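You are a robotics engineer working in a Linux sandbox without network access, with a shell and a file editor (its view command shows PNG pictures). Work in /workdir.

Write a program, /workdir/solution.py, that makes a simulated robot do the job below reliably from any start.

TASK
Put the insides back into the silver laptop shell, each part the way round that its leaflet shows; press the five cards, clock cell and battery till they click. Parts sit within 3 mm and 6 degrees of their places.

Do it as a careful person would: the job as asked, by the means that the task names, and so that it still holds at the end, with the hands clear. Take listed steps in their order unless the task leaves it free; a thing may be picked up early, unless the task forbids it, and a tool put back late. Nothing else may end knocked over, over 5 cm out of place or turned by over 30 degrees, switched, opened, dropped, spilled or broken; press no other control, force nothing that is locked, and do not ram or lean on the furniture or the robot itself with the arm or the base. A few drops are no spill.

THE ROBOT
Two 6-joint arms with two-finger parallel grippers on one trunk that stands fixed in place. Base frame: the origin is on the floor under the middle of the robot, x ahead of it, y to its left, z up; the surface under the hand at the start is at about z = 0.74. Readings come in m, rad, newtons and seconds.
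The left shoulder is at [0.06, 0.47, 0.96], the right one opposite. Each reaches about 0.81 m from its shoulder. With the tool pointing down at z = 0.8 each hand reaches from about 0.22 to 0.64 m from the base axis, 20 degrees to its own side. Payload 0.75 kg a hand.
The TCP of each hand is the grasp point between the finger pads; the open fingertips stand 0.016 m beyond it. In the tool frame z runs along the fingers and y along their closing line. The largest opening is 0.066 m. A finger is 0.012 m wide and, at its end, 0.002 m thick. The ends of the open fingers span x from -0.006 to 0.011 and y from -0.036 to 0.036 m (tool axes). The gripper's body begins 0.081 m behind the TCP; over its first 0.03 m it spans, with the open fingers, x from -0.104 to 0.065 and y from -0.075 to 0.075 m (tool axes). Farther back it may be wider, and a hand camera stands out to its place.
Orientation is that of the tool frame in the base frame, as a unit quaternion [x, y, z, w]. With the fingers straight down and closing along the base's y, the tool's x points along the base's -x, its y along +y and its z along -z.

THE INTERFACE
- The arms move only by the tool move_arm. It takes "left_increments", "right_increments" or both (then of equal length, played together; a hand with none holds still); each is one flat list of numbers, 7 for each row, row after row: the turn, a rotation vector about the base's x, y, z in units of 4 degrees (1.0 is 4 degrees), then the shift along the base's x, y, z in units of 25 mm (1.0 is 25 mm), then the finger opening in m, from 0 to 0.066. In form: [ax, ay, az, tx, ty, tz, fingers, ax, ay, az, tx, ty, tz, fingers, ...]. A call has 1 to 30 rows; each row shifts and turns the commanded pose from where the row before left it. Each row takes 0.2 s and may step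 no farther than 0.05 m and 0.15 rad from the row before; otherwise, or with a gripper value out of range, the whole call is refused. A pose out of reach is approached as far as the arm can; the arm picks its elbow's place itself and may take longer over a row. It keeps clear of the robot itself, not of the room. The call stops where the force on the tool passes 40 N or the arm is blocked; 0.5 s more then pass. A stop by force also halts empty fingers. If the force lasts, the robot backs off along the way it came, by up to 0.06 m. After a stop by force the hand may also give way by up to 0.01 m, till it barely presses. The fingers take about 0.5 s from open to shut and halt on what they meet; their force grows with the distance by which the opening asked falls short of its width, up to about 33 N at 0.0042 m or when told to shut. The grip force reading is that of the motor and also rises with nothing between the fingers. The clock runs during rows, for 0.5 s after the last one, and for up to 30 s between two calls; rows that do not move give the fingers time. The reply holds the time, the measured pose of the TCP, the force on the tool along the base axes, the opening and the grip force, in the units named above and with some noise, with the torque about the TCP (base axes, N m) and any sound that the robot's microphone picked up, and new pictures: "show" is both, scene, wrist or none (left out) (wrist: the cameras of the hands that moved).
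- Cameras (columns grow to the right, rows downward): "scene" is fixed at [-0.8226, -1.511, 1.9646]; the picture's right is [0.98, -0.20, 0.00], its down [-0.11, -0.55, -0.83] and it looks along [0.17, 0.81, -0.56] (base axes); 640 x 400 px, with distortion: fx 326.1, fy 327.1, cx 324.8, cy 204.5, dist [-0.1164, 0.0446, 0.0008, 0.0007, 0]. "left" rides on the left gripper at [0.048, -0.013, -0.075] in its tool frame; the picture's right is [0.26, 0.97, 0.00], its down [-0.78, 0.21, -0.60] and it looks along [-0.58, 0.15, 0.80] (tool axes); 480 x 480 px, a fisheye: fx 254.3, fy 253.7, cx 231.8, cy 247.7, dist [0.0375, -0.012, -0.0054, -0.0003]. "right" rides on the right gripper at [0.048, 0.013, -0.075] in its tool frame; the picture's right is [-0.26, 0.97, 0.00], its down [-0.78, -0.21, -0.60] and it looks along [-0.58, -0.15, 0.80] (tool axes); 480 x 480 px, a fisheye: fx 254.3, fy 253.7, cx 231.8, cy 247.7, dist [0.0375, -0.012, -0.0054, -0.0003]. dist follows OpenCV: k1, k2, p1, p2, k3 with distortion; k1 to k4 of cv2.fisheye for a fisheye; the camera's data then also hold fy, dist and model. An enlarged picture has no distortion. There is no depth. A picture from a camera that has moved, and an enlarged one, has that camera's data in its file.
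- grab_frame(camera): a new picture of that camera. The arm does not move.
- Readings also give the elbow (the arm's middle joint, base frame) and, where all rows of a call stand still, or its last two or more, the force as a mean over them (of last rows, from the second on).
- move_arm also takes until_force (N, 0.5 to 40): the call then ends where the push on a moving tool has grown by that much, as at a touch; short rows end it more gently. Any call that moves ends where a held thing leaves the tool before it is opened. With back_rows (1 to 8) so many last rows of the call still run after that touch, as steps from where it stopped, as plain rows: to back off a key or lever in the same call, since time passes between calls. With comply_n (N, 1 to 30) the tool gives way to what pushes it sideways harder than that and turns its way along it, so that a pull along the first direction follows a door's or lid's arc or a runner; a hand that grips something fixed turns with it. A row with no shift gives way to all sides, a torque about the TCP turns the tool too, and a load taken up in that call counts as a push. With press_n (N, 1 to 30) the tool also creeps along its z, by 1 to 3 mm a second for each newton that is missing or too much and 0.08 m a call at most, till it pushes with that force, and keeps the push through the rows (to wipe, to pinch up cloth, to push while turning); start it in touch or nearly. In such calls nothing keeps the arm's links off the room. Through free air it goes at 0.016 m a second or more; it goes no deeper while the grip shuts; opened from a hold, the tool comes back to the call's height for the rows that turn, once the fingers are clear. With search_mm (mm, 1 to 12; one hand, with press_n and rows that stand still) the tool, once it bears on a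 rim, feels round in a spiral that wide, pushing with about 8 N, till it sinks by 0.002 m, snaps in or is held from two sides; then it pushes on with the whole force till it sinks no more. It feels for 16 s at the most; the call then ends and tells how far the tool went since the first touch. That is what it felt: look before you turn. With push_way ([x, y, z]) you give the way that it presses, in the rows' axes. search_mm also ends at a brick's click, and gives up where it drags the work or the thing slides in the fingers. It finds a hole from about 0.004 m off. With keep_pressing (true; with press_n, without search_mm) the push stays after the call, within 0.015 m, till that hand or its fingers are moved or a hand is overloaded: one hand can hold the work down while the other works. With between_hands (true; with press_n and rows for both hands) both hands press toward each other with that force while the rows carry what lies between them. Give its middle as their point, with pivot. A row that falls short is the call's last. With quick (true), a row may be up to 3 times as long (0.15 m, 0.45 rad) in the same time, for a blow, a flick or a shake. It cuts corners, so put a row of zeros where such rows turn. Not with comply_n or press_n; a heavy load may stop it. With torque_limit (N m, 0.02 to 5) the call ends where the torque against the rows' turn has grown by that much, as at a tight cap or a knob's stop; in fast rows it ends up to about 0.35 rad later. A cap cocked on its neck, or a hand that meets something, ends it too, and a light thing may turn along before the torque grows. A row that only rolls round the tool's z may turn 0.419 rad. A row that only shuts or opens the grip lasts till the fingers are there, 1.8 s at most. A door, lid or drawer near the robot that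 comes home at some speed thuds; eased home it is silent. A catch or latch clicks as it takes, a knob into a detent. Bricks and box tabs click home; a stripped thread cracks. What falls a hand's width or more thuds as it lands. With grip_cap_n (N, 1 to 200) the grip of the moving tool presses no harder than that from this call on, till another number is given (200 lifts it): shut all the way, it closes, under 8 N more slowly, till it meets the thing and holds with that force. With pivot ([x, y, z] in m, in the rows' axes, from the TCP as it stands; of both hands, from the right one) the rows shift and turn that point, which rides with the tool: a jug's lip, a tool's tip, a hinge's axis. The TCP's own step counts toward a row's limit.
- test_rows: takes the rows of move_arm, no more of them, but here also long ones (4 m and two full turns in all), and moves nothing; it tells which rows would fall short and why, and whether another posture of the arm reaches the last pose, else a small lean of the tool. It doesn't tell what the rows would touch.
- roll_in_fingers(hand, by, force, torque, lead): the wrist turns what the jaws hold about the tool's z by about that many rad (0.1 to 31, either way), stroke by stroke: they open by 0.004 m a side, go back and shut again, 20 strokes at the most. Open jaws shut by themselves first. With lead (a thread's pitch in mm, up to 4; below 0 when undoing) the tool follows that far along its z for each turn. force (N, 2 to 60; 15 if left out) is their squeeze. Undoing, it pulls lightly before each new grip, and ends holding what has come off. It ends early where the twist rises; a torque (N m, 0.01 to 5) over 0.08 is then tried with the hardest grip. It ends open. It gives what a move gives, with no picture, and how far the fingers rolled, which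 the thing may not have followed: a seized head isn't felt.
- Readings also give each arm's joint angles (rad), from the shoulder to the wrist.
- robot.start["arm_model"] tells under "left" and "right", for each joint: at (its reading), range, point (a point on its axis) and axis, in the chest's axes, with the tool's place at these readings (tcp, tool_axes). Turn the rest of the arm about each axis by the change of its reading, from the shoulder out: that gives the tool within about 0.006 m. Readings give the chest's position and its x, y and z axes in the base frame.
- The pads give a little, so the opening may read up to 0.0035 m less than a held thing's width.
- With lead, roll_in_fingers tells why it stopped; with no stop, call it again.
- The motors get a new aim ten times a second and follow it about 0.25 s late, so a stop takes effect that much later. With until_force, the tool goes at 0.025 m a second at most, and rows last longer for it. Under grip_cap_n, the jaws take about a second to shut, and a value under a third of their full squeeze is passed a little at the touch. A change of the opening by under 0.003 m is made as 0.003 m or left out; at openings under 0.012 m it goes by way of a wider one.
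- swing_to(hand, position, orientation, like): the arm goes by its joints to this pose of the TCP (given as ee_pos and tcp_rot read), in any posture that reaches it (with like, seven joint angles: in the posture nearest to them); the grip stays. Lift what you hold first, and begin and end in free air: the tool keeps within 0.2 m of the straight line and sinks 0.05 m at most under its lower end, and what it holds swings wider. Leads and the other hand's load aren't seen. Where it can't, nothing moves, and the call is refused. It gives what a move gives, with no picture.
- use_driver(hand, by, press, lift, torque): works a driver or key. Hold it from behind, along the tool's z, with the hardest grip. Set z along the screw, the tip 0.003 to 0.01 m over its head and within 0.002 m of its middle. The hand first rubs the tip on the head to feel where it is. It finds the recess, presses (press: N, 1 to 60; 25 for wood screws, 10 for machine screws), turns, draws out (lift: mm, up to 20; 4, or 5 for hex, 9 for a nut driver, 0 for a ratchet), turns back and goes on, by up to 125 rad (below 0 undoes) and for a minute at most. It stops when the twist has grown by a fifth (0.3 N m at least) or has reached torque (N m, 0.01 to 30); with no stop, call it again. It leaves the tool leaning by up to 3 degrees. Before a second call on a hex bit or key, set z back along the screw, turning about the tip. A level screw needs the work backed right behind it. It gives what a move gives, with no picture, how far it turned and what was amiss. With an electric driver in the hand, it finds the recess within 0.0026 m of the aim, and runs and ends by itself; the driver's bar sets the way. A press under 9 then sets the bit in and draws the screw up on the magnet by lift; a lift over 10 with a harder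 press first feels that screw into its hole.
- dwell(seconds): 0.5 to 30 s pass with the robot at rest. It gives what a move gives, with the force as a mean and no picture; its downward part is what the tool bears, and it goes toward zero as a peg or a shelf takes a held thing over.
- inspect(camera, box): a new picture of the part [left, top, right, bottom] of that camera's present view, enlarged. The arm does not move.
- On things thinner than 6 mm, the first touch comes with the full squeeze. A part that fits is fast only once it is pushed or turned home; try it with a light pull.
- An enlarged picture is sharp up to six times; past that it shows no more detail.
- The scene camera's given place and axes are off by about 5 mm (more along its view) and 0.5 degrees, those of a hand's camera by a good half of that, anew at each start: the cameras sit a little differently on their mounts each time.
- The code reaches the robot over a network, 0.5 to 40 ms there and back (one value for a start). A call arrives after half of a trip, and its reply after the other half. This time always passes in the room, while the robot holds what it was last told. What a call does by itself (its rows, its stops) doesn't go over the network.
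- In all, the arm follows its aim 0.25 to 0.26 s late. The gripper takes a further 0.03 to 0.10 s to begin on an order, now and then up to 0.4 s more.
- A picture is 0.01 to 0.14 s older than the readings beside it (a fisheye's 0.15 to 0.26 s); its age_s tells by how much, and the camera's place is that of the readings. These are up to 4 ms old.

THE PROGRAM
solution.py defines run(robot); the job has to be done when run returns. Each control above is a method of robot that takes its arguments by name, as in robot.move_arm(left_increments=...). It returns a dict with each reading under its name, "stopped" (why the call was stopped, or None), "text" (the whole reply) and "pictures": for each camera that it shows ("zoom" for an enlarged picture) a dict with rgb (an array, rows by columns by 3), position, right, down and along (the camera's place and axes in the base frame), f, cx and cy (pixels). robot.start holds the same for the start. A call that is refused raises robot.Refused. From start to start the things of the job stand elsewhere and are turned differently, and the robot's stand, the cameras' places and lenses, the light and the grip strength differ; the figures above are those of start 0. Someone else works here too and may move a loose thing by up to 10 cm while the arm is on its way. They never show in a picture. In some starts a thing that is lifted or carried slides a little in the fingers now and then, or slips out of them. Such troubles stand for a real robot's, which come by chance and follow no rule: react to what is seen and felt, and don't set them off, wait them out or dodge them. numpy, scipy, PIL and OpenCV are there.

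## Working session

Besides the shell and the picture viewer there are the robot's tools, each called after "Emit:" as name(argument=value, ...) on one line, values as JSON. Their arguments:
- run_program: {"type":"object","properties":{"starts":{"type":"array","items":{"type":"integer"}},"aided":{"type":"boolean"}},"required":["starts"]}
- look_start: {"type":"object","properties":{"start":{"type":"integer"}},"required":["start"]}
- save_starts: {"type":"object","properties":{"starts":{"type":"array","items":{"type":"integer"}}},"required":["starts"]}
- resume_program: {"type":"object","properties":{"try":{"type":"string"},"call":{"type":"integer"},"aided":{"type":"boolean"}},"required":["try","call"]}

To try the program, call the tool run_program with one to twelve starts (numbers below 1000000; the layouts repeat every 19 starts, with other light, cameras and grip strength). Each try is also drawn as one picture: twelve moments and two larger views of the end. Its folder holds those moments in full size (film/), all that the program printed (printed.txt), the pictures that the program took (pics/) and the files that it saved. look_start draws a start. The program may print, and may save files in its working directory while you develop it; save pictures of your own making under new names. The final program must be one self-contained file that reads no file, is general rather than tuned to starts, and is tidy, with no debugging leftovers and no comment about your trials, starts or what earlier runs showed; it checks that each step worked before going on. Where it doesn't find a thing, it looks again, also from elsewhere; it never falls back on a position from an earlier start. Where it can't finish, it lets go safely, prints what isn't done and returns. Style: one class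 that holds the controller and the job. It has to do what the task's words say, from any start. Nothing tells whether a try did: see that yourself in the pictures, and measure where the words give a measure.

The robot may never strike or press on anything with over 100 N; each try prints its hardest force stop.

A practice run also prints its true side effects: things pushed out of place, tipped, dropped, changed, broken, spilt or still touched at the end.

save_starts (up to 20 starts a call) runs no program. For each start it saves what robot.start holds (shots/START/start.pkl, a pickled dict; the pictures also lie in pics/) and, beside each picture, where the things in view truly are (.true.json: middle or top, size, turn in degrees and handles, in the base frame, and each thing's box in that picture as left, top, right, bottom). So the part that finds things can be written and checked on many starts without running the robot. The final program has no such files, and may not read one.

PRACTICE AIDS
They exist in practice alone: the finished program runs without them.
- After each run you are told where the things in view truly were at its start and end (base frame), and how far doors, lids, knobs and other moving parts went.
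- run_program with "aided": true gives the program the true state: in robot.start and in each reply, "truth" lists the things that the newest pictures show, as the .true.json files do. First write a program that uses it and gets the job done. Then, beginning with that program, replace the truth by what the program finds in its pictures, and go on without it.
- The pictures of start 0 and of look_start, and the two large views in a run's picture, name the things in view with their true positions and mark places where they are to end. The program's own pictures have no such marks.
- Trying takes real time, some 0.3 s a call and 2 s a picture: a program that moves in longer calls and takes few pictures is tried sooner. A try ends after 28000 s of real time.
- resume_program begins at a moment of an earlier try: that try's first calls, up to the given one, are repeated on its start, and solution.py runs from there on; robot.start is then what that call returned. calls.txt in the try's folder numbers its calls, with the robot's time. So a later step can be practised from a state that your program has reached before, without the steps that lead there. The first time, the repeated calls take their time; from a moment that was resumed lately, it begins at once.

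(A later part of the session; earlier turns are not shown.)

Emit:
run_program(starts=[68,75,76,78,77,81,85], aided=true)

```text
start 68: the program ran to its end; ended at 2529 s after 1457 calls; force stops 0; side effects: none; picture: runs/063_start68/film.png
truly, at the start (base frame, m): silver laptop shell middle [0.391, 0.138, 0.749], turned -87.0 degrees; blue main board middle [0.328, 0.422, 0.748], turned -89.0 degrees; black blower middle [0.241, 0.663, 0.745], turned -10.0 degrees; disk caddy middle [0.4, 0.599, 0.745], turned -116.0 degrees; slim disc drive middle [0.295, -0.172, 0.747], turned -94.0 degrees; card reader middle [0.238, -0.305, 0.744], turned -136.0 degrees; small port board middle [0.718, -0.253, 0.744], turned 114.0 degrees; yellow charging jack middle [0.313, -0.294, 0.747], turned -86.0 degrees; small speaker middle [0.564, 0.3, 0.746], turned -161.0 degrees; left lid hinge middle [0.67, 0.336, 0.766], turned 143.0 degrees; small speaker middle [0.607, -0.025, 0.746], turned -139.0 degrees; right lid hinge middle [0.661, 0.447, 0.766], turned -6.0 degrees; copper heat pipe middle [0.532, 0.53, 0.753], turned -89.0 degrees; dual core chip middle [0.533, -0.335, 0.755], turned 2.0 degrees; long battery block middle [0.572, 0.129, 0.749], turned -91.0 degrees; memory card middle [0.525, -0.139, 0.754], turned -88.0 degrees
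truly, at the end (base frame, m): silver laptop shell middle [0.391, 0.139, 0.749], turned -88.0 degrees; blue main board middle [0.365, 0.16, 0.756], turned -88.0 degrees; black blower middle [0.418, 0.268, 0.749], turned -87.0 degrees; disk caddy middle [0.319, 0.279, 0.749], turned -88.0 degrees; slim disc drive middle [0.397, 0.018, 0.751], turned -88.0 degrees; card reader middle [0.303, 0.043, 0.748], turned -88.0 degrees; small speaker middle [0.482, 0.264, 0.75], turned -88.0 degrees; left lid hinge middle [0.48, 0.303, 0.776], turned -85.0 degrees; small speaker middle [0.491, 0.02, 0.75], turned -88.0 degrees; right lid hinge middle [0.494, -0.019, 0.776], turned -86.0 degrees; copper heat pipe middle [0.419, 0.251, 0.752], turned -88.0 degrees; dual core chip middle [0.421, 0.197, 0.753], turned -88.0 degrees; long battery block middle [0.486, 0.142, 0.753], turned -88.0 degrees; memory card middle [0.326, 0.109, 0.754], turned -88.0 degrees; memory card middle [0.414, 0.112, 0.754], turned -88.0 degrees; storage card middle [0.423, 0.155, 0.754], turned -87.0 degrees
t=2529 NOT DONE: []

start 75: the program ran to its end; ended at 2589 s after 1391 calls; force stops 0; side effects: none; picture: runs/063_start75/film.png
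truly, at the start (base frame, m): silver laptop shell middle [0.437, -0.008, 0.749], turned -89.0 degrees; blue main board middle [0.41, 0.281, 0.748], turned -86.0 degrees; black blower middle [0.341, 0.518, 0.745], turned 134.0 degrees; disk caddy middle [0.439, 0.417, 0.745], turned -80.0 degrees; slim disc drive middle [0.342, -0.308, 0.747], turned -80.0 degrees; card reader middle [0.307, -0.44, 0.744], turned -84.0 degrees; small port board middle [0.411, -0.436, 0.744], turned -38.0 degrees; yellow charging jack middle [0.362, -0.505, 0.747], turned 8.0 degrees; small speaker middle [0.649, 0.149, 0.746], turned -56.0 degrees; left lid hinge middle [0.602, 0.208, 0.766], turned -180.0 degrees; small speaker middle [0.695, -0.305, 0.746], turned 38.0 degrees; right lid hinge middle [0.759, 0.328, 0.766], turned 139.0 degrees; copper heat pipe middle [0.644, 0.371, 0.747], turned 119.0 degrees; dual core chip middle [0.607, -0.451, 0.755], turned 8.0 degrees; long battery block middle [0.639, -0.086, 0.749], turned -71.0 degrees; memory card middle [0.581, -0.257, 0.754], turned -82.0 degrees
truly, at the end (base frame, m): silver laptop shell middle [0.439, -0.006, 0.749], turned -90.0 degrees; blue main board middle [0.413, 0.016, 0.756], turned -90.0 degrees; black blower middle [0.47, 0.122, 0.749], turned -89.0 degrees; disk caddy middle [0.372, 0.136, 0.749], turned -90.0 degrees; slim disc drive middle [0.442, -0.127, 0.751], turned -90.0 degrees; card reader middle [0.348, -0.099, 0.748], turned -90.0 degrees; small port board middle [0.348, -0.17, 0.748], turned -89.0 degrees; yellow charging jack middle [0.332, -0.143, 0.751], turned -90.0 degrees; small speaker middle [0.535, 0.117, 0.75], turned -90.0 degrees; left lid hinge middle [0.535, 0.155,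 0.776], turned -91.0 degrees; small speaker middle [0.535, -0.128, 0.75], turned -90.0 degrees; right lid hinge middle [0.536, -0.166, 0.776], turned -90.0 degrees; copper heat pipe middle [0.47, 0.105, 0.752], turned -90.0 degrees; dual core chip middle [0.47, 0.051, 0.753], turned -90.0 degrees; long battery block middle [0.534, -0.006, 0.753], turned -90.0 degrees; memory card middle [0.373, -0.034, 0.754], turned -90.0 degrees
t=2589 NOT DONE: []

start 76: the program ran to its end; ended at 3106 s after 1705 calls; force stops 0; side effects: none; picture: runs/063_start76/film.png
truly, at the start (base frame, m): silver laptop shell middle [0.413, 0.029, 0.749], turned 96.0 degrees; blue main board middle [0.376, 0.353, 0.748], turned -89.0 degrees; black blower middle [0.321, 0.521, 0.745], turned -95.0 degrees; disk caddy middle [0.444, 0.5, 0.745], turned -87.0 degrees; slim disc drive middle [0.39, -0.257, 0.747], turned -90.0 degrees; card reader middle [0.283, -0.407, 0.744], turned 92.0 degrees; small port board middle [0.433, -0.375, 0.744], turned -38.0 degrees; yellow charging jack middle [0.287, -0.315, 0.747], turned -154.0 degrees; small speaker middle [0.588, 0.287, 0.746], turned -88.0 degrees; left lid hinge middle [0.673, 0.413, 0.766], turned -49.0 degrees; small speaker middle [0.616, -0.101, 0.746], turned -66.0 degrees; right lid hinge middle [0.666, 0.35, 0.766], turned 83.0 degrees; copper heat pipe middle [0.56, 0.419, 0.753], turned -86.0 degrees; long battery block middle [0.629, 0.092, 0.749], turned -76.0 degrees; memory card middle [0.639, -0.221, 0.754], turned -85.0 degrees; memory card middle [0.645, -0.286, 0.754], turned 95.0 degrees
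truly, at the end (base frame, m): silver laptop shell middle [0.414, 0.028, 0.749], turned 95.0 degrees; blue main board middle [0.441, 0.008, 0.756], turned 95.0 degrees; black blower middle [0.394, -0.103, 0.749], turned 96.0 degrees; disk caddy middle [0.492, -0.109, 0.749], turned 95.0 degrees; slim disc drive middle [0.401, 0.148, 0.751], turned 95.0 degrees; card reader middle [0.497, 0.127, 0.748], turned 95.0 degrees; small port board middle [0.49, 0.199, 0.748], turned 95.0 degrees; yellow charging jack middle [0.509, 0.173, 0.751], turned 95.0 degrees; small speaker middle [0.307, 0.141, 0.75], turned 96.0 degrees; left lid hinge middle [0.333, -0.141, 0.776], turned 96.0 degrees; small speaker middle [0.329, -0.102, 0.75], turned 95.0 degrees; right lid hinge middle [0.303, 0.18, 0.776], turned 95.0 degrees; copper heat pipe middle [0.393, -0.086, 0.752], turned 96.0 degrees; dual core chip middle [0.387, -0.033, 0.753], turned 95.0 degrees; long battery block middle [0.319, 0.02, 0.753], turned 95.0 degrees; memory card middle [0.477, 0.061, 0.754], turned 95.0 degrees
t=3106 NOT DONE: []

start 78: the program ran to its end; ended at 2748 s after 1446 calls; force stops 0; side effects: none; picture: runs/063_start78/film.png
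truly, at the start (base frame, m): silver laptop shell middle [0.376, -0.015, 0.749], turned 88.0 degrees; blue main board middle [0.374, 0.28, 0.748], turned -85.0 degrees; black blower middle [0.281, 0.459, 0.745], turned 2.0 degrees; disk caddy middle [0.378, 0.445, 0.745], turned 168.0 degrees; slim disc drive middle [0.312, -0.323, 0.747], turned 19.0 degrees; card reader middle [0.355, -0.457, 0.744], turned 45.0 degrees; small port board middle [0.713, -0.355, 0.744], turned 32.0 degrees; yellow charging jack middle [0.421, -0.291, 0.747], turned 164.0 degrees; small speaker middle [0.716, 0.337, 0.746], turned -43.0 degrees; left lid hinge middle [0.568, 0.165, 0.766], turned 79.0 degrees; small speaker middle [0.728, -0.267, 0.746], turned 179.0 degrees; right lid hinge middle [0.631, 0.091, 0.766], turned 82.0 degrees; copper heat pipe middle [0.55, 0.312, 0.753], turned -95.0 degrees; long battery block middle [0.613, -0.073, 0.749], turned 119.0 degrees; memory card middle [0.583, -0.265, 0.754], turned -89.0 degrees; memory card middle [0.584, -0.33, 0.754], turned 91.0 degrees
truly, at the end (base frame, m): silver laptop shell middle [0.375, -0.023, 0.749], turned 89.0 degrees; blue main board middle [0.4, -0.046, 0.756], turned 89.0 degrees; black blower middle [0.34, -0.151, 0.749], turned 89.0 degrees; disk caddy middle [0.438, -0.168, 0.749], turned 89.0 degrees; slim disc drive middle [0.375, 0.098, 0.751], turned 88.0 degrees; card reader middle [0.469, 0.067, 0.748], turned 89.0 degrees; yellow charging jack middle [0.486, 0.111, 0.751], turned 89.0 degrees; small speaker middle [0.281, 0.101, 0.75], turned -91.0 degrees; left lid hinge middle [0.275, -0.181, 0.776], turned 89.0 degrees; small speaker middle [0.277, -0.143, 0.75], turned 89.0 degrees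; right lid hinge middle [0.282, 0.141, 0.776], turned 89.0 degrees; copper heat pipe middle [0.341, -0.134, 0.752], turned 89.0 degrees; dual core chip middle [0.342, -0.08, 0.753], turned 89.0 degrees; long battery block middle [0.28, -0.021, 0.753], turned 89.0 degrees; memory card middle [0.442, 0.003, 0.754], turned 88.0 degrees; memory card middle [0.354, 0.005, 0.754], turned 89.0 degrees
t=2748 NOT DONE: []

start 77: the program ran to its end; ended at 2473 s after 1344 calls; force stops 0; side effects: none; picture: runs/063_start77/film.png
truly, at the start (base frame, m): silver laptop shell middle [0.458, 0.089, 0.749], turned -91.0 degrees; blue main board middle [0.364, 0.393, 0.748], turned -89.0 degrees; black blower middle [0.284, 0.584, 0.745], turned -66.0 degrees; disk caddy middle [0.399, 0.586, 0.745], turned -6.0 degrees; slim disc drive middle [0.333, -0.215, 0.747], turned -113.0 degrees; card reader middle [0.367, -0.371, 0.744], turned 65.0 degrees; small port board middle [0.279, 0.043, 0.744], turned -32.0 degrees; small speaker middle [0.713, 0.453, 0.746], turned -111.0 degrees; left lid hinge middle [0.637, 0.235, 0.766], turned -125.0 degrees; small speaker middle [0.73, -0.309, 0.746], turned 174.0 degrees; right lid hinge middle [0.777, 0.436, 0.766], turned -67.0 degrees; copper heat pipe middle [0.683, 0.33, 0.743], turned 18.0 degrees; long battery block middle [0.65, 0.07, 0.749], turned -93.0 degrees; memory card middle [0.564, -0.171, 0.754], turned -89.0 degrees; memory card middle [0.565, -0.236, 0.754], turned 91.0 degrees; storage card middle [0.571, -0.299, 0.754], turned -89.0 degrees
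truly, at the end (base frame, m): silver laptop shell middle [0.46, 0.091, 0.749], turned -92.0 degrees; blue main board middle [0.435, 0.113, 0.756], turned -92.0 degrees; black blower middle [0.495, 0.217, 0.749], turned -91.0 degrees; disk caddy middle [0.398, 0.235, 0.749], turned -92.0 degrees; slim disc drive middle [0.458, -0.03, 0.751], turned -92.0 degrees; card reader middle [0.366, 0.001, 0.748], turned -92.0 degrees; small port board middle [0.363, -0.071, 0.748], turned -92.0 degrees; yellow charging jack middle [0.348, -0.043, 0.751], turned -92.0 degrees; small speaker middle [0.559, 0.21, 0.75], turned -92.0 degrees; left lid hinge middle [0.561, 0.249, 0.776], turned -92.0 degrees; small speaker middle [0.552, -0.034, 0.75], turned -92.0 degrees; right lid hinge middle [0.552, -0.072, 0.776], turned -92.0 degrees; copper heat pipe middle [0.495, 0.201, 0.752], turned -92.0 degrees; long battery block middle [0.555, 0.088, 0.753], turned -92.0 degrees; memory card middle [0.481, 0.063, 0.754], turned -92.0 degrees; memory card middle [0.393, 0.065, 0.754], turned -92.0 degrees
t=2473 NOT DONE: []

start 81: the program ran to its end; ended at 2359 s after 1297 calls; force stops 3, the hardest at 48 N; side effects: none; picture: runs/063_start81/film.png
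truly, at the start (base frame, m): silver laptop shell middle [0.421, -0.001, 0.749], turned -92.0 degrees; blue main board middle [0.389, 0.292, 0.748], turned -84.0 degrees; black blower middle [0.299, 0.49, 0.745], turned -53.0 degrees; disk caddy middle [0.424, 0.437, 0.745], turned -86.0 degrees; slim disc drive middle [0.322, -0.332, 0.747], turned 70.0 degrees; card reader middle [0.339, -0.49, 0.744], turned 92.0 degrees; small port board middle [0.251, -0.189, 0.744], turned -172.0 degrees; small speaker middle [0.696, 0.371, 0.746], turned 19.0 degrees; left lid hinge middle [0.643, 0.274, 0.766], turned -96.0 degrees; small speaker middle [0.635, -0.166, 0.746], turned -45.0 degrees; right lid hinge middle [0.616, 0.174, 0.766], turned 48.0 degrees; copper heat pipe middle [0.589, 0.433, 0.743], turned 124.0 degrees; dual core chip middle [0.564, -0.45, 0.755], turned 4.0 degrees; long battery block middle [0.597, -0.02, 0.749], turned -86.0 degrees; memory card middle [0.552, -0.254, 0.754], turned -86.0 degrees; memory card middle [0.556, -0.319, 0.754], turned 94.0 degrees
truly, at the end (base frame, m): silver laptop shell middle [0.422, 0.002, 0.749], turned -93.0 degrees; blue main board middle [0.398, 0.025, 0.756], turned -93.0 degrees; black blower middle [0.46, 0.128, 0.749], turned -93.0 degrees; disk caddy middle [0.363, 0.148, 0.749], turned -93.0 degrees; slim disc drive middle [0.419, -0.119, 0.751], turned -93.0 degrees; card reader middle [0.326, -0.086, 0.748], turned -93.0 degrees; small port board middle [0.323, -0.158, 0.748], turned -93.0 degrees; yellow charging jack middle [0.308, -0.129, 0.751], turned -93.0 degrees; small speaker middle [0.524, 0.12, 0.75], turned -93.0 degrees; left lid hinge middle [0.527, 0.159, 0.776], turned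 -93.0 degrees; small speaker middle [0.512, -0.124, 0.75], turned -92.0 degrees; right lid hinge middle [0.512, -0.163, 0.776], turned -92.0 degrees; copper heat pipe middle [0.46, 0.111, 0.752], turned -93.0 degrees; long battery block middle [0.517, -0.002, 0.753], turned -93.0 degrees; memory card middle [0.443, -0.026, 0.754], turned -92.0 degrees; memory card middle [0.356, -0.022, 0.754], turned -93.0 degrees
t=2359 NOT DONE: []

start 85: the program ran to its end; ended at 2652 s after 1406 calls; force stops 0; side effects: none; picture: runs/063_start85/film.png
truly, at the start (base frame, m): silver laptop shell middle [0.421, 0.04, 0.749], turned -89.0 degrees; blue main board middle [0.354, 0.369, 0.748], turned -95.0 degrees; black blower middle [0.329, 0.545, 0.745], turned -86.0 degrees; disk caddy middle [0.444, 0.527, 0.745], turned 101.0 degrees; slim disc drive middle [0.316, -0.251, 0.747], turned 165.0 degrees; card reader middle [0.396, -0.404, 0.744], turned -58.0 degrees; small port board middle [0.292, -0.381, 0.744], turned -64.0 degrees; yellow charging jack middle [0.268, -0.084, 0.747], turned -32.0 degrees; small speaker middle [0.712, 0.35, 0.746], turned 12.0 degrees; small speaker middle [0.605, -0.086, 0.746], turned -115.0 degrees; right lid hinge middle [0.694, 0.422, 0.766], turned 77.0 degrees; copper heat pipe middle [0.586, 0.324, 0.751], turned -59.0 degrees; dual core chip middle [0.657, -0.421, 0.755], turned -6.0 degrees; long battery block middle [0.628, 0.073, 0.749], turned -88.0 degrees; memory card middle [0.677, -0.226, 0.754], turned -96.0 degrees; memory card middle [0.67, -0.291, 0.754], turned 84.0 degrees
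truly, at the end (base frame, m): silver laptop shell middle [0.422, 0.037, 0.749], turned -89.0 degrees; blue main board middle [0.397, 0.059, 0.756], turned -89.0 degrees; black blower middle [0.452, 0.165, 0.749], turned -89.0 degrees; disk caddy middle [0.352, 0.178, 0.749], turned -89.0 degrees; slim disc drive middle [0.427, -0.084, 0.751], turned -88.0 degrees; card reader middle [0.332, -0.057, 0.748], turned -89.0 degrees; small port board middle [0.334, -0.129, 0.748], turned -89.0 degrees; yellow charging jack middle [0.317, -0.102, 0.751], turned -89.0 degrees; small speaker middle [0.515, 0.162, 0.75], turned 91.0 degrees; left lid hinge middle [0.515, 0.2, 0.776], turned -89.0 degrees; small speaker middle [0.521, -0.082, 0.75], turned -89.0 degrees; right lid hinge middle [0.523, -0.122, 0.776], turned -89.0 degrees; copper heat pipe middle [0.453, 0.149, 0.752], turned -89.0 degrees; long battery block middle [0.517, 0.039, 0.753], turned -89.0 degrees; memory card middle [0.445, 0.01, 0.754], turned -89.0 degrees; memory card middle [0.357, 0.008, 0.754], turned -89.0 degrees
t=2652 NOT DONE: []
```

```bash
cd /workdir; for r in runs/063_*; do echo "== $r"; grep -n -e SETBACK -e STOPPED -e 'inspect.*False' -e 'press.*False' -e make_room $r/log.txt | cut -c1-190; done
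```

```text
== runs/063_start68
212:387    inspect pipe False [1.1 1.3 3.0 | -1.5 -4.5 0.6][1.1 1.3 3.0 | -1.3 -4.5 0.6]
318:602    STOPPED stopped in row 4 (right hand): the held thing left the tool; the commanded pose is now the measured one
620:1095    inspect drive False [-16.3 0.0 -0.2 | -0.0 0.5 -0.4][-16.3 0.0 -0.2 | -0.0 0.5 -0.4]
== runs/063_start75
231:387    inspect cell False [2.5 -1.9 7.2 | -4.0 1.1 89.9][0.9 -0.9 9.8 | -1.3 0.5 90.0]
241:406   SETBACK in pick the fingers missed it
255:413    inspect cell False [0.9 1.4 27.2 | -0.6 0.2 88.9][0.9 1.3 27.4 | -0.8 0.9 88.9]
265:417   SETBACK in pick it has moved
279:423    inspect cell False [0.3 -0.9 27.8 | 0.1 -0.1 88.9][0.2 -0.9 27.9 | 0.5 0.2 88.9]
289:427   SETBACK in pick it has moved
402:639    STOPPED stopped in row 4 (right hand): the held thing left the tool; the commanded pose is now the measured one
518:797    inspect drive False [-16.6 -0.4 -1.5 | 0.3 0.2 -0.0][-16.6 -0.4 -1.5 | 0.3 0.2 -0.0]
606:943  > make_room battery
732:1070    inspect speaker False [1.5 0.5 4.2 | 0.6 1.0 -0.1][1.5 0.5 4.2 | 0.6 1.0 -0.1]
== runs/063_start76
127:255    STOPPED stopped in row 4 (right hand): the held thing left the tool; the commanded pose is now the measured one
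140:267    STOPPED stopped in row 3 (right hand): the held thing left the tool; the commanded pose is now the measured one
153:282   SETBACK in pick the fingers missed it
182:319    STOPPED stopped in row 4 (right hand): the held thing left the tool; the commanded pose is now the measured one
247:387    STOPPED stopped in row 10 (left hand): the held thing left the tool; the commanded pose is now the measured one
248:387   SETBACK in insert it slipped out of the fingers
308:486    inspect pipe False [0.1 -0.1 -2.2 | 1.0 -1.5 0.7][0.1 -0.2 -2.0 | 1.0 -1.3 0.8]
312:488  > make_room pipe
328:513  > make_room pipe
346:542  > make_room pipe
351:544   SETBACK in make_room the modem is in its way
390:585    STOPPED stopped in row 21 (right hand): the held thing left the tool; the commanded pose is now the measured one
391:585   SETBACK in insert it slipped out of the fingers
407:601    STOPPED stopped in row 21 (right hand): the held thing left the tool; the commanded pose is now the measured one
408:601   SETBACK in insert it slipped out of the fingers
448:653    STOPPED stopped in row 22 (right hand): the held thing left the tool; the commanded pose is now the measured one
449:653   SETBACK in put_down it slipped out of the fingers
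464:672    STOPPED stopped in row 1 (right hand): the held thing left the tool; the commanded pose is now the measured one
466:675   SETBACK in pick the fingers missed it
683:1048    STOPPED stopped in row 9 (left hand): the held thing left the tool; the commanded pose is now the measured one
684:1048   SETBACK in insert it slipped out of the fingers
702:1054    inspect reader False [2.0 -0.3 1.6 | 0.1 -0.5 -0.7][-1.4 0.8 1.0 | 0.0 0.0 -0.0]
721:1095    STOPPED stopped in row 3 (left hand): the held thing left the tool; the commanded pose is now the measured one
906:1316    inspect drive False [-20.8 -0.2 -0.8 | 0.2 0.3 0.1][-20.8 -0.2 -0.8 | 0.2 0.3 0.1]
== runs/063_start77
516:903    inspect drive False [-19.1 0.0 -0.9 | 0.2 0.1 -0.2][-19.1 0.0 -0.9 | 0.2 0.1 -0.2]
583:1021  > make_room battery
== runs/063_start78
131:244   SETBACK in pick the fingers missed it
156:282    STOPPED stopped in row 4 (right hand): the held thing left the tool; the commanded pose is now the measured one
681:1013    inspect drive False [-20.2 0.5 2.9 | 3.8 -0.3 1.7][-20.2 0.5 2.9 | 3.8 -0.3 1.7]
690:1022    inspect drive False [-19.7 -1.0 -1.2 | 0.5 -0.2 0.0][-19.7 -1.0 -1.2 | 0.5 -0.2 0.0]
== runs/063_start81
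280:527    STOPPED stopped in row 4 (left hand): the force on the tool passed its limit at 40 N (the readings are from after the stop); the commanded pose is now the measured one
281:528   SETBACK in press it did not click
409:752    STOPPED stopped in row 6 (right hand): the force on the tool passed its limit at 48 N (the readings are from after the stop); the commanded pose is now the measured one
414:759    STOPPED stopped in row 6 (right hand): the force on the tool passed its limit at 45 N (the readings are from after the stop); the commanded pose is now the measured one
483:810    inspect drive False [-30.2 0.3 -1.0 | -0.1 -0.1 -0.6][-30.2 0.3 -1.0 | -0.1 -0.1 -0.6]
== runs/063_start85
412:889   SETBACK in lower the arm would meet the robot
413:889   SETBACK in shove the arm would meet the robot
479:967    inspect drive False [-18.1 0.1 -1.0 | 0.0 0.3 -0.6][-18.1 0.1 -1.0 | 0.0 0.3 -0.6]
```

View /workdir/runs/063_start75/film.png

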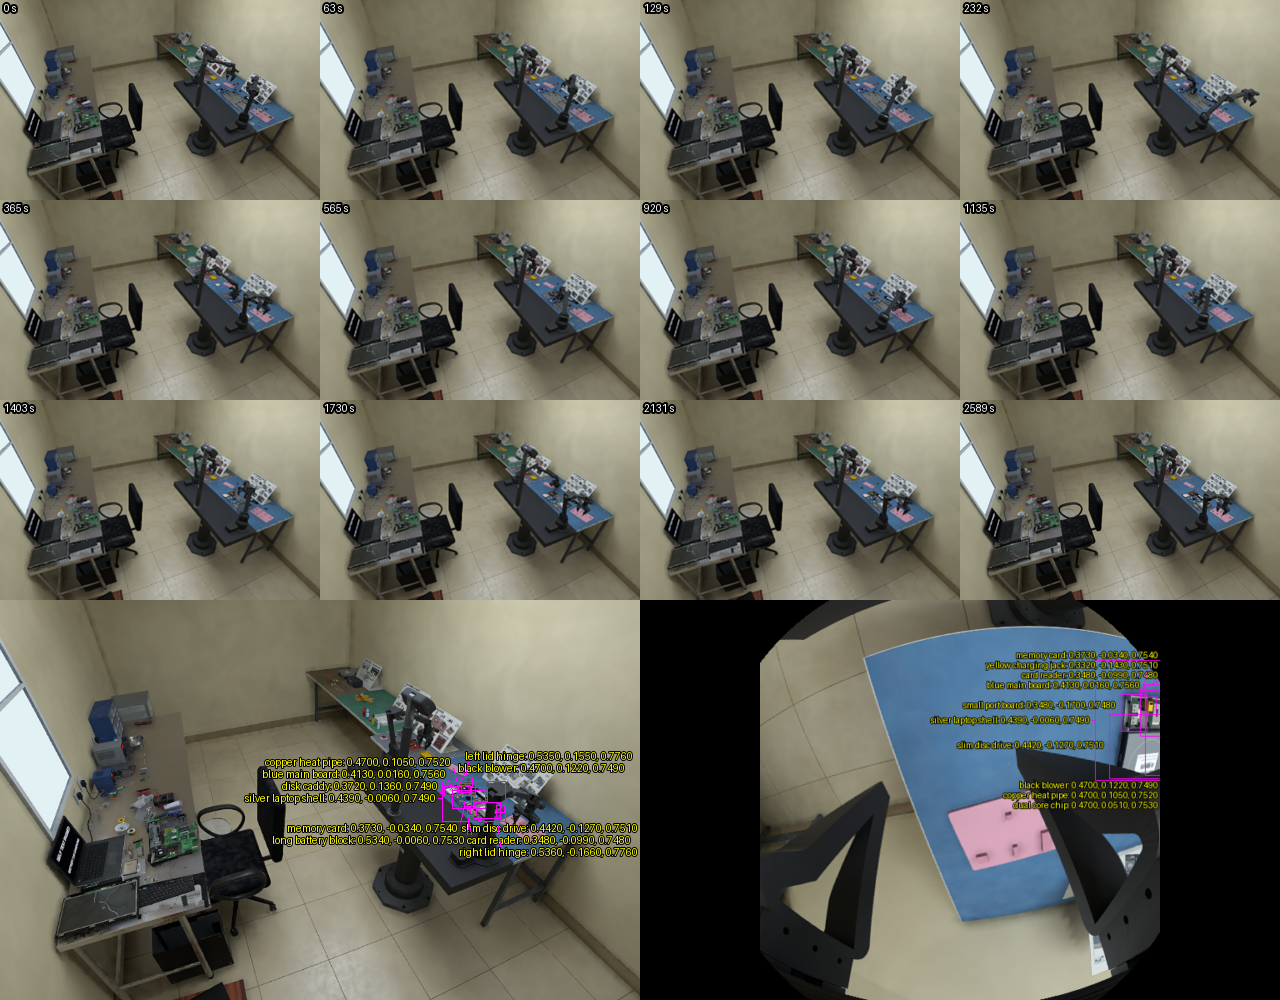

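```bash
cd /workdir; cat dev/s.sh; bash dev/s.sh runs/063_start75 365 460 210
```

```text
# detail of a stretch of a log: s.sh RUN FROM TO [width]
awk -v a=$2 -v b=$3 '$1>=a && $1<=b' /workdir/runs/$1/log.txt | grep -v -e 'fit .* q0\.[0-3]' | awk '{k=$0; sub(/\[.*/,"",k); sub(/q[0-9.]+ n[0-9]+/,"",k); if(k!=l) print; l=k}' | cut -c1-${4:-130}awk: fatal: cannot open file `/workdir/runs/runs/063_start75/log.txt' for reading: No such file or directory
```

```bash
cd /workdir; bash dev/s.sh runs/063_start81 505 560 210;  bash dev/s.sh runs/063_start81 735 830 210
```

```text
awk: fatal: cannot open file `/workdir/runs/runs/063_start81/log.txt' for reading: No such file or directory
awk: fatal: cannot open file `/workdir/runs/runs/063_start81/log.txt' for reading: No such file or directory
```

```bash
cd /workdir; bash dev/s.sh runs/063_start76 455 700 200
```

```text
awk: fatal: cannot open file `/workdir/runs/runs/063_start76/log.txt' for reading: No such file or directory
```

```bash
cd /workdir; bash dev/s.sh 063_start75 365 460 190
```

```text
379    lower h 1.6 miss [ 0.2  0.4 -1.6  0.6] bear 4.9/4.7
384      fit ? q0.89 n304 [0.3 -0.7 -0.1 | 0.0 0.0 -0.0] z8.0
384      fit cell q0.56 n62 [-1.8 1.4 1.7 | -0.2 -0.0 -0.0] z-738.3
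387      fit ? q0.79 n491 [0.9 -0.7 -0.2 | 0.2 -0.0 -0.2] z7.9
387      fit cell q0.48 n125 [-1.3 -1.4 -2.6 | -1.7 1.9 -0.0] z-732.7
387    inspect cell False [2.5 -1.9 7.2 | -4.0 1.1 89.9][0.9 -0.9 9.8 | -1.3 0.5 90.0]
387 STATE cell t=699 cpu=55
389   at [343.3 8.8 27.2 | -0.0 0.0 0.0]
389    route cell c0.8 left w20 tip[ 0.4 -0.2  0.8] lean6 
389  > pick cell
392      fit cell q0.83 n178 [6.2 -0.7 5.5 | 0.2 0.5 0.0] z32.7
395    lower h -1.0 miss [ 0.6 -0.6  1.   2.6] bear 2.3/4.7
396    hop miss [-1.4  1.3 -0.5  0.6]
402    lower h -2.2 miss [-0.4 -2.   2.2  0.4] bear 2.1/4.7
403    pinch gap 0.0 F 22.1
406   SETBACK in pick the fingers missed it
406 LETGO RuntimeError: the fingers missed it
406  > follow_shell
408      fit ? q0.89 n874 [-0.3 0.2 -0.4 | -0.0 0.0 0.1] z-0.1
410      fit ? q0.89 n482 [0.7 -0.0 -0.8 | 0.0 0.0 0.2] z7.4
410      fit cell q0.61 n54 [1.9 -1.7 2.4 | 0.3 0.4 -0.0] z-737.6
413      fit ? q0.81 n539 [-0.3 -0.3 -0.5 | 0.1 -0.0 -0.2] z7.6
413      fit cell q0.44 n98 [1.5 -2.3 0.4 | 0.9 -0.4 -0.0] z-739.6
413    inspect cell False [0.9 1.4 27.2 | -0.6 0.2 88.9][0.9 1.3 27.4 | -0.8 0.9 88.9]
413 STATE cell t=746 cpu=57
415   at [342.4 10.3 39.4 | -0.0 0.0 0.0]
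415    route cell c0.8 left w20 tip[-0.  -0.5  0.8] lean6 
415  > pick cell
417   SETBACK in pick it has moved
417 LETGO RuntimeError: it has moved
417  > follow_shell
419      fit ? q0.92 n782 [-0.4 0.3 -0.6 | 0.0 -0.0 0.1] z-0.3
421      fit ? q0.95 n398 [0.2 -0.2 -0.7 | -0.0 -0.0 -0.0] z7.5
421      fit cell q0.80 n66 [-0.1 -0.4 0.3 | 0.0 -0.0 0.0] z-739.7
423      fit ? q0.82 n541 [-0.1 0.1 -0.6 | 0.1 0.1 -0.0] z7.6
423      fit cell q0.42 n93 [1.0 -2.7 -0.1 | 0.5 -0.7 0.0] z-740.1
423    inspect cell False [0.3 -0.9 27.8 | 0.1 -0.1 88.9][0.2 -0.9 27.9 | 0.5 0.2 88.9]
423 STATE cell t=762 cpu=59
425   at [342.7 10.3 40.2 | -0.0 -0.0 -0.0]
425    route cell c0.8 left w20 tip[ 0.9 -0.5  1.3] lean-12 
425  > pick cell
427   SETBACK in pick it has moved
427 LETGO RuntimeError: it has moved
427  > follow_shell
429      fit ? q0.92 n805 [0.6 0.4 -0.4 | -0.0 -0.1 0.0] z-0.1
431      fit ? q0.94 n442 [0.1 -0.1 -0.5 | -0.0 -0.1 0.1] z7.7
431      fit cell q1.00 n84 [-0.1 -0.3 0.7 | -0.0 0.0 0.0] z-739.3
435      fit ? q0.81 n295 [-1.5 0.8 1.2 | -0.1 0.2 0.0] z9.3
435      fit cell q1.00 n239 [-0.2 -0.3 1.4 | 0.1 2.5 0.0] z-738.6
435    inspect cell True [-0.3 -0.1 27.9 | -0.1 0.1 88.9][0.3 -0.2 0.0 | 0.0 0.0 90.0]
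443    TEXT heard: snap
444    press cell True
444 STATE modem t=818 cpu=60
446   at [490.6 -334.3 13.0 | -0.0 -0.1 97.6]
446    route modem c0.8 right w22 tip[-0.8  0.   0.7] lean-12 
446  > pick modem
448      fit modem q0.97 n814 [-0.6 -0.6 -0.8 | -0.1 0.4 -0.1] z12.2
451    lower h 0.0 miss [ 0.5  0.  -0.   1.8] bear 2.7/5.7
452    pinch gap 21.3 F 9.9
454      fit modem q0.92 n640 [0.2 -0.3 0.1 | -0.7 -0.2 -0.0] z30.5
454    route modem c0.5 right w22 tip[0.3 0.3 1.1] lean-12 
454  > insert right
458      fit modem q0.94 n659 [0.1 0.1 -0.2 | 0.1 0.0 0.1] z39.3
459      fit ? q0.79 n288 [0.2 0.1 1.0 | -0.1 0.1 -0.2] z9.1
```

```bash
cd /workdir; bash dev/s.sh 063_start81 505 545 190;  bash dev/s.sh 063_start81 735 830 190
```

```text
513    lower h 0.9 miss [-0.6 -0.8 -0.9  2.3] bear 6.1/5.0
518      fit ? q0.87 n599 [-0.6 0.5 -0.7 | -0.0 -0.0 -0.0] z7.2
518      fit storage q0.87 n341 [0.2 0.3 1.9 | -0.4 0.9 -0.7] z-738.1
518    inspect storage True [0.2 0.4 2.0 | -1.0 1.2 -0.7][0.2 0.3 -0.0 | -0.0 -0.0 -0.7]
527    STOPPED stopped in row 4 (left hand): the force on the tool passed its limit at 40 N (the readings are from after the stop); the commanded pose is now the measured one
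528   SETBACK in press it did not click
528 LETGO RuntimeError: it did not click
528  > follow_shell
530      fit ? q0.88 n971 [0.2 -0.2 -0.2 | -0.0 0.1 0.1] z-0.0
532      fit ? q0.87 n639 [-0.1 0.0 -0.1 | -0.0 -0.1 -0.1] z7.8
532      fit storage q0.97 n275 [0.2 0.3 1.3 | 0.4 1.0 -0.4] z-738.7
532    inspect storage True [0.2 0.3 1.3 | 0.3 1.0 -0.4][0.2 0.3 0.0 | -0.0 0.0 -0.4]
535    TEXT heard: snap
536    press storage True
536 STATE port t=967 cpu=58
540   at [249.3 -190.0 0.2 | 0.8 -1.0 -172.1] ([0.251, -0.189, 0.744], -172.0, 0)
540    route port c0.9 right w34 tip[ 5.3 -0.   3.5] lean12 
540  > pick port
542      fit port q0.86 n683 [-0.1 0.2 0.1 | -0.6 -0.8 0.0] z0.3
545    lower h -0.1 miss [-0.1 -0.2  0.1  0.4] bear 2.8/5.4
736    lower h -0.5 miss [-0.1  0.1  0.5  3.7] bear 3.3/5.5
738    shove right 79.5 to [320.4 -379.0 -0.8 | 0.0 -0.1 38.7]
738 STATE drive t=1372 cpu=101
740   at [320.6 -377.3 -0.5 | 0.0 -0.0 38.4] ([0.323, -0.376, 0.747], -141.0, 0)
744    lower h -0.5 miss [ 0.2  0.3  0.5 -1.7] bear 3.1/5.5
746    shove right 51.3 to [282.0 -409.3 -0.5 | 0.0 -0.0 45.0]
746 STATE drive t=1390 cpu=102
748   at [280.7 -411.3 -0.2 | -0.0 0.1 44.7] ([0.283, -0.411, 0.747], -135.0, 0)
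751    lower h -0.6 miss [ 1.9 -1.   0.6  6.6] bear 3.2/6.2
752    STOPPED stopped in row 6 (right hand): the force on the tool passed its limit at 48 N (the readings are from after the stop); the commanded pose is now the measured one
753    shove right 185.8 to [280.7 -411.3 -0.2 | -0.0 0.1 44.7]
753 STATE drive t=1402 cpu=103
755   at [281.7 -410.0 -0.6 | 0.1 -0.0 45.3] ([0.284, -0.409, 0.747], -134.0, 0)
758    lower h -1.2 miss [ 0.1  0.7  1.2 -3.7] bear 3.7/6.2
759    STOPPED stopped in row 6 (right hand): the force on the tool passed its limit at 45 N (the readings are from after the stop); the commanded pose is now the measured one
760    shove right 184.0 to [281.7 -410.0 -0.6 | 0.1 -0.0 45.3]
760 STATE drive t=1415 cpu=105
762   at [286.4 -399.6 -0.7 | -0.1 -0.0 49.4] ([0.289, -0.399, 0.747], -130.0, 0)
765    lower h 0.3 miss [ 0.1 -0.7 -0.3 -0.3] bear 3.6/6.1
767    shove right 171.0 to [339.4 -253.5 -0.7 | -0.1 -0.1 88.2]
767 STATE drive t=1434 cpu=106
769   at [342.0 -257.0 -0.8 | -0.1 -0.1 87.2] ([0.344, -0.256, 0.747], -93.0, 0)
769  > stand_up drive
772    lower h 0.2 miss [-0.2 -0.5 -0.2  4.3] bear 3.8/6.2
777  > follow_shell
779      fit ? q0.89 n701 [-8.1 -2.1 -0.2 | -0.0 -0.1 -1.1] z-0.1
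779 STATE upright drive t=1465 cpu=107
781      fit drive q0.41 n135 [-10.9 -1.0 0.3 | -0.0 -0.0 5.0] z0.4
781      fit ? q0.87 n115 [0.7 -2.7 -0.1 | 0.0 0.0 0.3] z126.0
781      fit upright drive q0.87 n115 [0.7 -2.7 -0.1 | 0.0 0.0 0.3] z-0.0
781      fit ? q0.87 n115 [0.7 5.2 -0.1 | 0.0 0.0 0.3] z126.0
781      fit upright drive q0.87 n115 [0.7 5.2 -0.1 | 0.0 0.0 0.3] z-0.0
781      fit ? q0.87 n116 [0.7 -10.7 -0.1 | 0.0 0.0 0.3] z126.0
781      fit upright drive q0.87 n116 [0.7 -10.7 -0.1 | 0.0 0.0 0.3] z-0.0
781      fit ? q0.48 n76 [0.9 -1.1 -0.0 | 0.0 0.0 0.3] z126.1
781      fit upright drive q0.48 n76 [0.9 -1.1 -0.0 | 0.0 0.0 0.3] z0.1
781      fit ? q0.59 n87 [0.7 -5.6 -0.0 | -0.0 -0.0 0.3] z126.1
781      fit upright drive q0.59 n87 [0.7 -5.6 -0.0 | -0.0 -0.0 0.3] z0.1
781      fit ? q0.43 n65 [1.3 -1.3 -0.0 | 0.0 0.0 -0.9] z126.1
781      fit upright drive q0.43 n65 [1.3 -1.3 -0.0 | 0.0 0.0 -0.9] z0.1
781      fit ? q0.45 n68 [0.6 1.9 0.0 | 0.0 -0.0 0.2] z126.1
781      fit upright drive q0.45 n68 [0.6 1.9 0.0 | 0.0 -0.0 0.2] z0.1
781   at [343.0 -187.0 -0.0 | 0.0 0.0 87.4] ([0.345, -0.186, 0.804], 88.0, 90)
781    route upright drive c0.4 right w13 tip[ -0.    0.1 104.5] lean6 
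781  > pick upright drive
783      fit ? q1.00 n389 [-0.7 -0.7 -0.1 | 0.0 -0.0 -0.1] z125.9
783      fit upright drive q1.00 n389 [-0.7 -0.6 -0.1 | 0.0 -0.0 -0.1] z-0.1
788    lower h 0.3 miss [-0.3  0.2 -0.3 -0.3] bear 2.5/5.5
789    pinch gap 12.2 F 32.9
791      fit ? q0.99 n156 [1.7 0.2 -0.0 | 0.1 -0.1 0.1] z141.3
791      fit upright drive q0.99 n156 [1.8 0.5 -0.0 | 0.1 -0.1 0.1] z15.3
791    route upright drive c0.2 right w13 tip[ -0.5  -1.  105.6] lean6 
791  > insert right
793      fit ? q0.95 n148 [-0.3 0.1 0.1 | 0.1 -0.0 0.2] z125.6
793      fit upright drive q0.95 n148 [-0.3 0.4 0.1 | 0.1 -0.0 0.2] z36.8
794      fit ? q0.72 n1109 [-0.1 -0.3 -0.5 | -0.1 0.0 0.0] z-0.4
805    lower h 1.0 miss [ 0.2 -2.  -1.  -2.5] bear 4.7/4.6
805  > lay_down right
810      fit ? q0.85 n569 [-0.1 -0.0 -0.2 | -0.1 -0.1 -0.0] z-0.1
810      fit drive q1.00 n429 [-8.7 0.3 -1.0 | -0.1 -0.1 -0.7] z-741.0
810    inspect drive False [-30.2 0.3 -1.0 | -0.1 -0.1 -0.6][-30.2 0.3 -1.0 | -0.1 -0.1 -0.6]
810 STATE drive t=1513 cpu=109
812   at [414.5 -150.6 3.0 | 0.2 0.2 86.4] ([0.416, -0.149, 0.751], -93.0, 0)
812  > nudge drive
815    lower h 0.4 miss [ 0.2 -0.3 -0.4  2.8] bear 3.0/5.2
817    shove right 33.1 to [416.2 -117.5 3.0 | 0.2 0.2 86.4]
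819      fit ? q0.85 n636 [0.1 0.6 -0.6 | -0.0 -0.1 -0.1] z-0.5
819      fit drive q1.00 n441 [-0.0 0.3 -0.3 | -0.1 -0.1 -0.4] z-740.3
819    inspect drive True [-0.0 0.2 -0.4 | 0.1 -0.1 -0.5][-0.0 0.3 0.0 | 0.0 -0.0 -0.4]
819 STATE speaker t=1528 cpu=109
821   at [696.9 368.5 0.6 | 0.1 -0.4 -161.5] ([0.696, 0.371, 0.746], 19.0, 0) ([0.635, -0.166, 0.746], -45.0, 0)
821    route speaker c4.7 left w38 tip[-0.5  0.   8. ] lean24 RELAY [378.2 332.9 0.1 | 0.0 -0.0 -93.0] 
821  > pick speaker
824      fit speaker q1.00 n378 [0.5 0.3 -0.2 | -0.2 0.1 -0.1] z0.4
829    lower h -2.5 miss [ 1.8 -0.8  2.5 -5.3] bear 2.3/5.5
830    hop miss [-0.2  0.3  1.3  9.1]
830    lower h -1.3 miss [-0.2  0.3  1.3  9.1] bear 1.4/5.5
```

```bash
cd /workdir; bash dev/s.sh 063_start76 455 560 190; grep -n 'pipe' runs/063_start76/log.txt | cut -c1-170 | tail -22
```

```text
457    lower h 0.2 miss [ 0.4  0.8 -0.2 -1. ] bear 2.1/5.7
458    pinch gap 7.3 F 18.8
460      fit pipe q0.78 n346 [0.3 0.5 0.4 | 0.2 0.4 0.1] z15.2
460    route pipe c2.0 left w8 tip[-10.   27.6  11.6] lean-18 
460  > insert left
463      fit pipe q0.83 n358 [0.7 0.2 -1.0 | -0.0 -0.6 0.1] z29.8
464      fit ? q0.90 n226 [0.4 -0.2 -0.7 | 0.0 0.0 0.3] z7.2
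478    lower h -1.5 miss [-0.3 -0.1  1.5 -1.2] bear 5.5/4.9
484      fit ? q0.90 n350 [-0.2 -0.4 -0.3 | 0.0 0.0 -0.2] z7.7
484      fit pipe q0.62 n366 [0.4 -0.3 -3.2 | 0.8 -0.8 0.6] z-743.2
486      fit ? q0.85 n370 [1.1 0.1 -0.2 | -0.1 0.0 -0.1] z7.8
486      fit pipe q0.60 n786 [0.1 -0.2 -2.0 | 1.0 -1.3 0.8] z-742.0
486    inspect pipe False [0.1 -0.1 -2.2 | 1.0 -1.5 0.7][0.1 -0.2 -2.0 | 1.0 -1.3 0.8]
486 STATE pipe t=867 cpu=64
488    examine pipe True q0.71 [404.3 -85.9 2.7 | 1.0 -0.3 96.7] [([0.393, -0.087, 0.752], 96.0, 0)]
488   at [404.3 -85.9 2.7 | 1.0 -0.3 96.7] ([0.393, -0.087, 0.752], 96.0, 0)
488  > make_room pipe
488 STATE radio t=870 cpu=65
490   at [559.9 -226.4 13.0 | -0.2 -0.3 -84.5]
490    route radio c7.4 right w27 tip[-0.3  0.   0.2] lean-6 RELAY [472.6 -415.4 0.1 | -0.0 -0.0 96.2] 
490  > pick radio
492      fit radio q0.96 n829 [-0.2 0.4 -0.0 | -0.1 0.6 -0.0] z13.0
494    lower h -0.5 miss [ 2.  -0.4  0.5 -4.5] bear 2.6/5.3
495    pinch gap 26.3 F 10.2
497      fit radio q0.92 n644 [0.1 0.4 -0.3 | -1.1 0.6 0.5] z28.6
497    route radio c7.0 right w27 tip[-0.9 -0.4  0.6] lean-5 RELAY [472.6 -415.4 0.1 | -0.0 -0.0 96.2] 
497  > put_down right
500      fit radio q1.00 n724 [0.3 -0.3 0.0 | -0.1 -0.1 -0.1] z27.0
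508    lower h 0.1 miss [ 0.   0.1 -0.1 -0.6] bear 5.6/5.6
511 STATE pipe t=907 cpu=67
513    examine pipe True q0.68 [404.7 -86.3 3.2 | 1.1 -0.0 96.9] [([0.393, -0.087, 0.752], 96.0, 0)]
513   at [404.7 -86.3 3.2 | 1.1 -0.0 96.9] ([0.393, -0.087, 0.752], 96.0, 0)
513  > make_room pipe
513 STATE speaker t=911 cpu=68
515   at [627.5 -97.2 -1.7 | 2.5 2.2 -66.1] ([0.588, 0.285, 0.746], -92.0, 0) ([0.616, -0.101, 0.746], -66.0, 0)
515    route speaker c12.3 right w24 tip[-0.   0.6  6.5] lean30 RELAY [412.9 -421.9 0.1 | 0.0 -0.0 6.2] 
515  > pick speaker
518      fit speaker q0.94 n429 [0.3 -0.9 0.3 | 0.2 0.8 0.1] z-1.4
520    lower h -1.7 miss [ 2.1  3.   1.7 -5.8] bear 2.2/5.7
521    hop miss [-2.3 -1.5 -2.6  3.4]
523    lower h 0.4 miss [-0.8 -0.1 -0.4  2.3] bear 2.7/5.7
524    pinch gap 23.0 F 27.0
526      fit speaker q0.86 n250 [0.3 0.0 1.4 | -0.7 -2.6 -0.3] z14.3
526    route speaker c11.4 right w24 tip[0.  1.3 6.4] lean31 RELAY [412.9 -421.9 0.1 | 0.0 0.0 -173.8] 
526  > put_down right
528      fit speaker q0.91 n270 [-0.1 -0.3 -0.1 | -0.3 -0.1 0.0] z26.8
537    lower h -0.3 miss [0.8 0.7 0.3 3.7] bear 9.9/5.8
540 STATE pipe t=958 cpu=69
542    examine pipe True q0.72 [404.6 -86.0 2.8 | 1.0 -0.4 96.9] [([0.393, -0.087, 0.752], 96.0, 0)]
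542   at [404.6 -86.0 2.8 | 1.0 -0.4 96.9] ([0.393, -0.087, 0.752], 96.0, 0)
542  > make_room pipe
542 STATE modem t=962 cpu=70
544   at [566.5 -290.9 13.4 | -0.0 -0.0 95.5]
544    route modem cinf left w26 tip[-0.   0.8  0.7] lean12 
544    route modem cinf left w38 tip[0.7 1.3 1.2] lean18 
544   SETBACK in make_room the modem is in its way
544 LETGO RuntimeError: the modem is in its way
544  > follow_shell
546      fit ? q0.87 n767 [-0.7 0.6 -0.3 | -0.0 0.1 -0.0] z-0.2
548      fit ? q0.94 n339 [0.1 -0.5 -0.5 | 0.0 0.0 0.1] z7.4
548      fit pipe q0.83 n402 [0.4 -0.4 -3.0 | 0.3 -0.8 0.5] z-743.0
550      fit ? q0.85 n366 [0.4 0.1 -0.4 | -0.1 -0.0 -0.0] z7.5
550      fit pipe q0.69 n751 [0.3 -0.1 -2.2 | 0.9 -1.4 0.9] z-742.2
550    inspect pipe True [0.2 -0.2 -2.2 | 1.0 -1.3 0.9][0.3 -0.1 0.0 | 0.0 -0.0 0.9]
550 STATE memory t=977 cpu=73
552   at [651.4 -217.9 13.4 | -0.2 -0.1 -84.5] ([0.639, -0.221, 0.754], -85.0, 0) ([0.645, -0.286, 0.754], 95.0, 0)
552    route memory c8.4 right w30 tip[-0.   2.6  1.7] lean24 RELAY [376.3 -365.7 0.1 | 0.0 -0.0 6.2] 
552  > pick memory
554      fit memory q1.00 n703 [0.2 -0.3 -0.6 | 0.4 0.3 -0.1] z12.8
556    lower h -1.7 miss [1.9 0.6 1.7 6.7] bear 2.4/5.2
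557    hop miss [-0.3 -0.3  0.2  0.2]
557    lower h -0.2 miss [-0.3 -0.3  0.2  0.2] bear 0.9/5.2
558    pinch gap 29.4 F 9.9
560      fit memory q0.97 n631 [-0.3 0.1 0.2 | 0.9 1.1 -0.1] z26.6
560    route memory c7.7 right w30 tip[0.2 3.  2.1] lean23 RELAY [376.3 -365.7 0.1 | 0.0 0.0 -173.8] 
560  > put_down right
997:1458      fit pipe q0.64 n374 [0.4 -4.8 -2.6 | 1.9 -0.4 0.5] z-742.6
998:1458      fit pipe q0.63 n367 [0.4 1.8 -2.5 | 0.6 -0.3 0.4] z-742.5
1000:1460      fit pipe q0.59 n776 [0.6 -1.7 -1.9 | 1.0 -1.0 1.7] z-741.9
1001:1460      fit pipe q0.61 n789 [-0.1 0.1 0.5 | -0.2 -1.0 0.2] z-742.1
1002:1460      fit pipe q0.61 n793 [-3.6 0.1 0.4 | -0.2 -1.0 0.2] z-742.2
1003:1460      fit pipe q0.60 n787 [3.3 0.1 0.6 | -0.2 -1.0 0.2] z-742.0
1004:1460      fit pipe q0.61 n792 [-0.1 -3.4 0.3 | 0.0 -1.1 0.1] z-742.2
1005:1460      fit pipe q0.61 n791 [-0.1 3.5 0.6 | -0.4 -0.9 0.1] z-742.0
1006:1460    inspect pipe True [0.6 -1.7 -2.0 | 0.7 -1.4 1.4][0.6 -1.6 0.0 | 0.0 -0.0 1.5]
1242:1661      fit pipe q0.63 n380 [0.6 -1.7 -2.3 | 1.2 -0.1 1.4] z-742.3
1243:1661      fit pipe q0.63 n383 [0.0 -0.2 -2.3 | 1.0 -0.0 -0.1] z-742.3
1244:1661      fit pipe q0.63 n381 [-3.4 -0.2 -2.5 | 1.0 -0.2 -0.1] z-742.5
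1245:1661      fit pipe q0.63 n382 [3.5 -0.2 -2.2 | 1.1 -0.2 -0.1] z-742.2
1246:1661      fit pipe q0.63 n381 [0.0 -3.6 -2.4 | 1.5 -0.2 -0.1] z-742.4
1247:1661      fit pipe q0.63 n387 [0.0 3.1 -2.3 | 0.5 0.1 -0.1] z-742.3
1249:1663      fit pipe q0.60 n772 [0.5 -1.7 -1.9 | 0.6 -1.5 1.5] z-741.9
1250:1663      fit pipe q0.63 n790 [-0.1 0.1 0.2 | -0.2 -1.4 0.2] z-742.1
1251:1663      fit pipe q0.62 n789 [-3.5 0.1 0.2 | -0.2 -1.4 0.2] z-742.1
1252:1663      fit pipe q0.63 n793 [3.4 0.2 0.3 | -0.2 -1.5 0.1] z-742.0
1253:1663      fit pipe q0.62 n788 [-0.1 -3.3 0.2 | -0.0 -1.5 0.2] z-742.1
1254:1663      fit pipe q0.63 n784 [-0.1 3.5 0.3 | -0.4 -1.3 0.2] z-742.0
1255:1663    inspect pipe True [0.5 -1.8 -2.0 | 0.7 -1.3 1.5][0.5 -1.6 -0.0 | 0.0 0.0 1.6]
```

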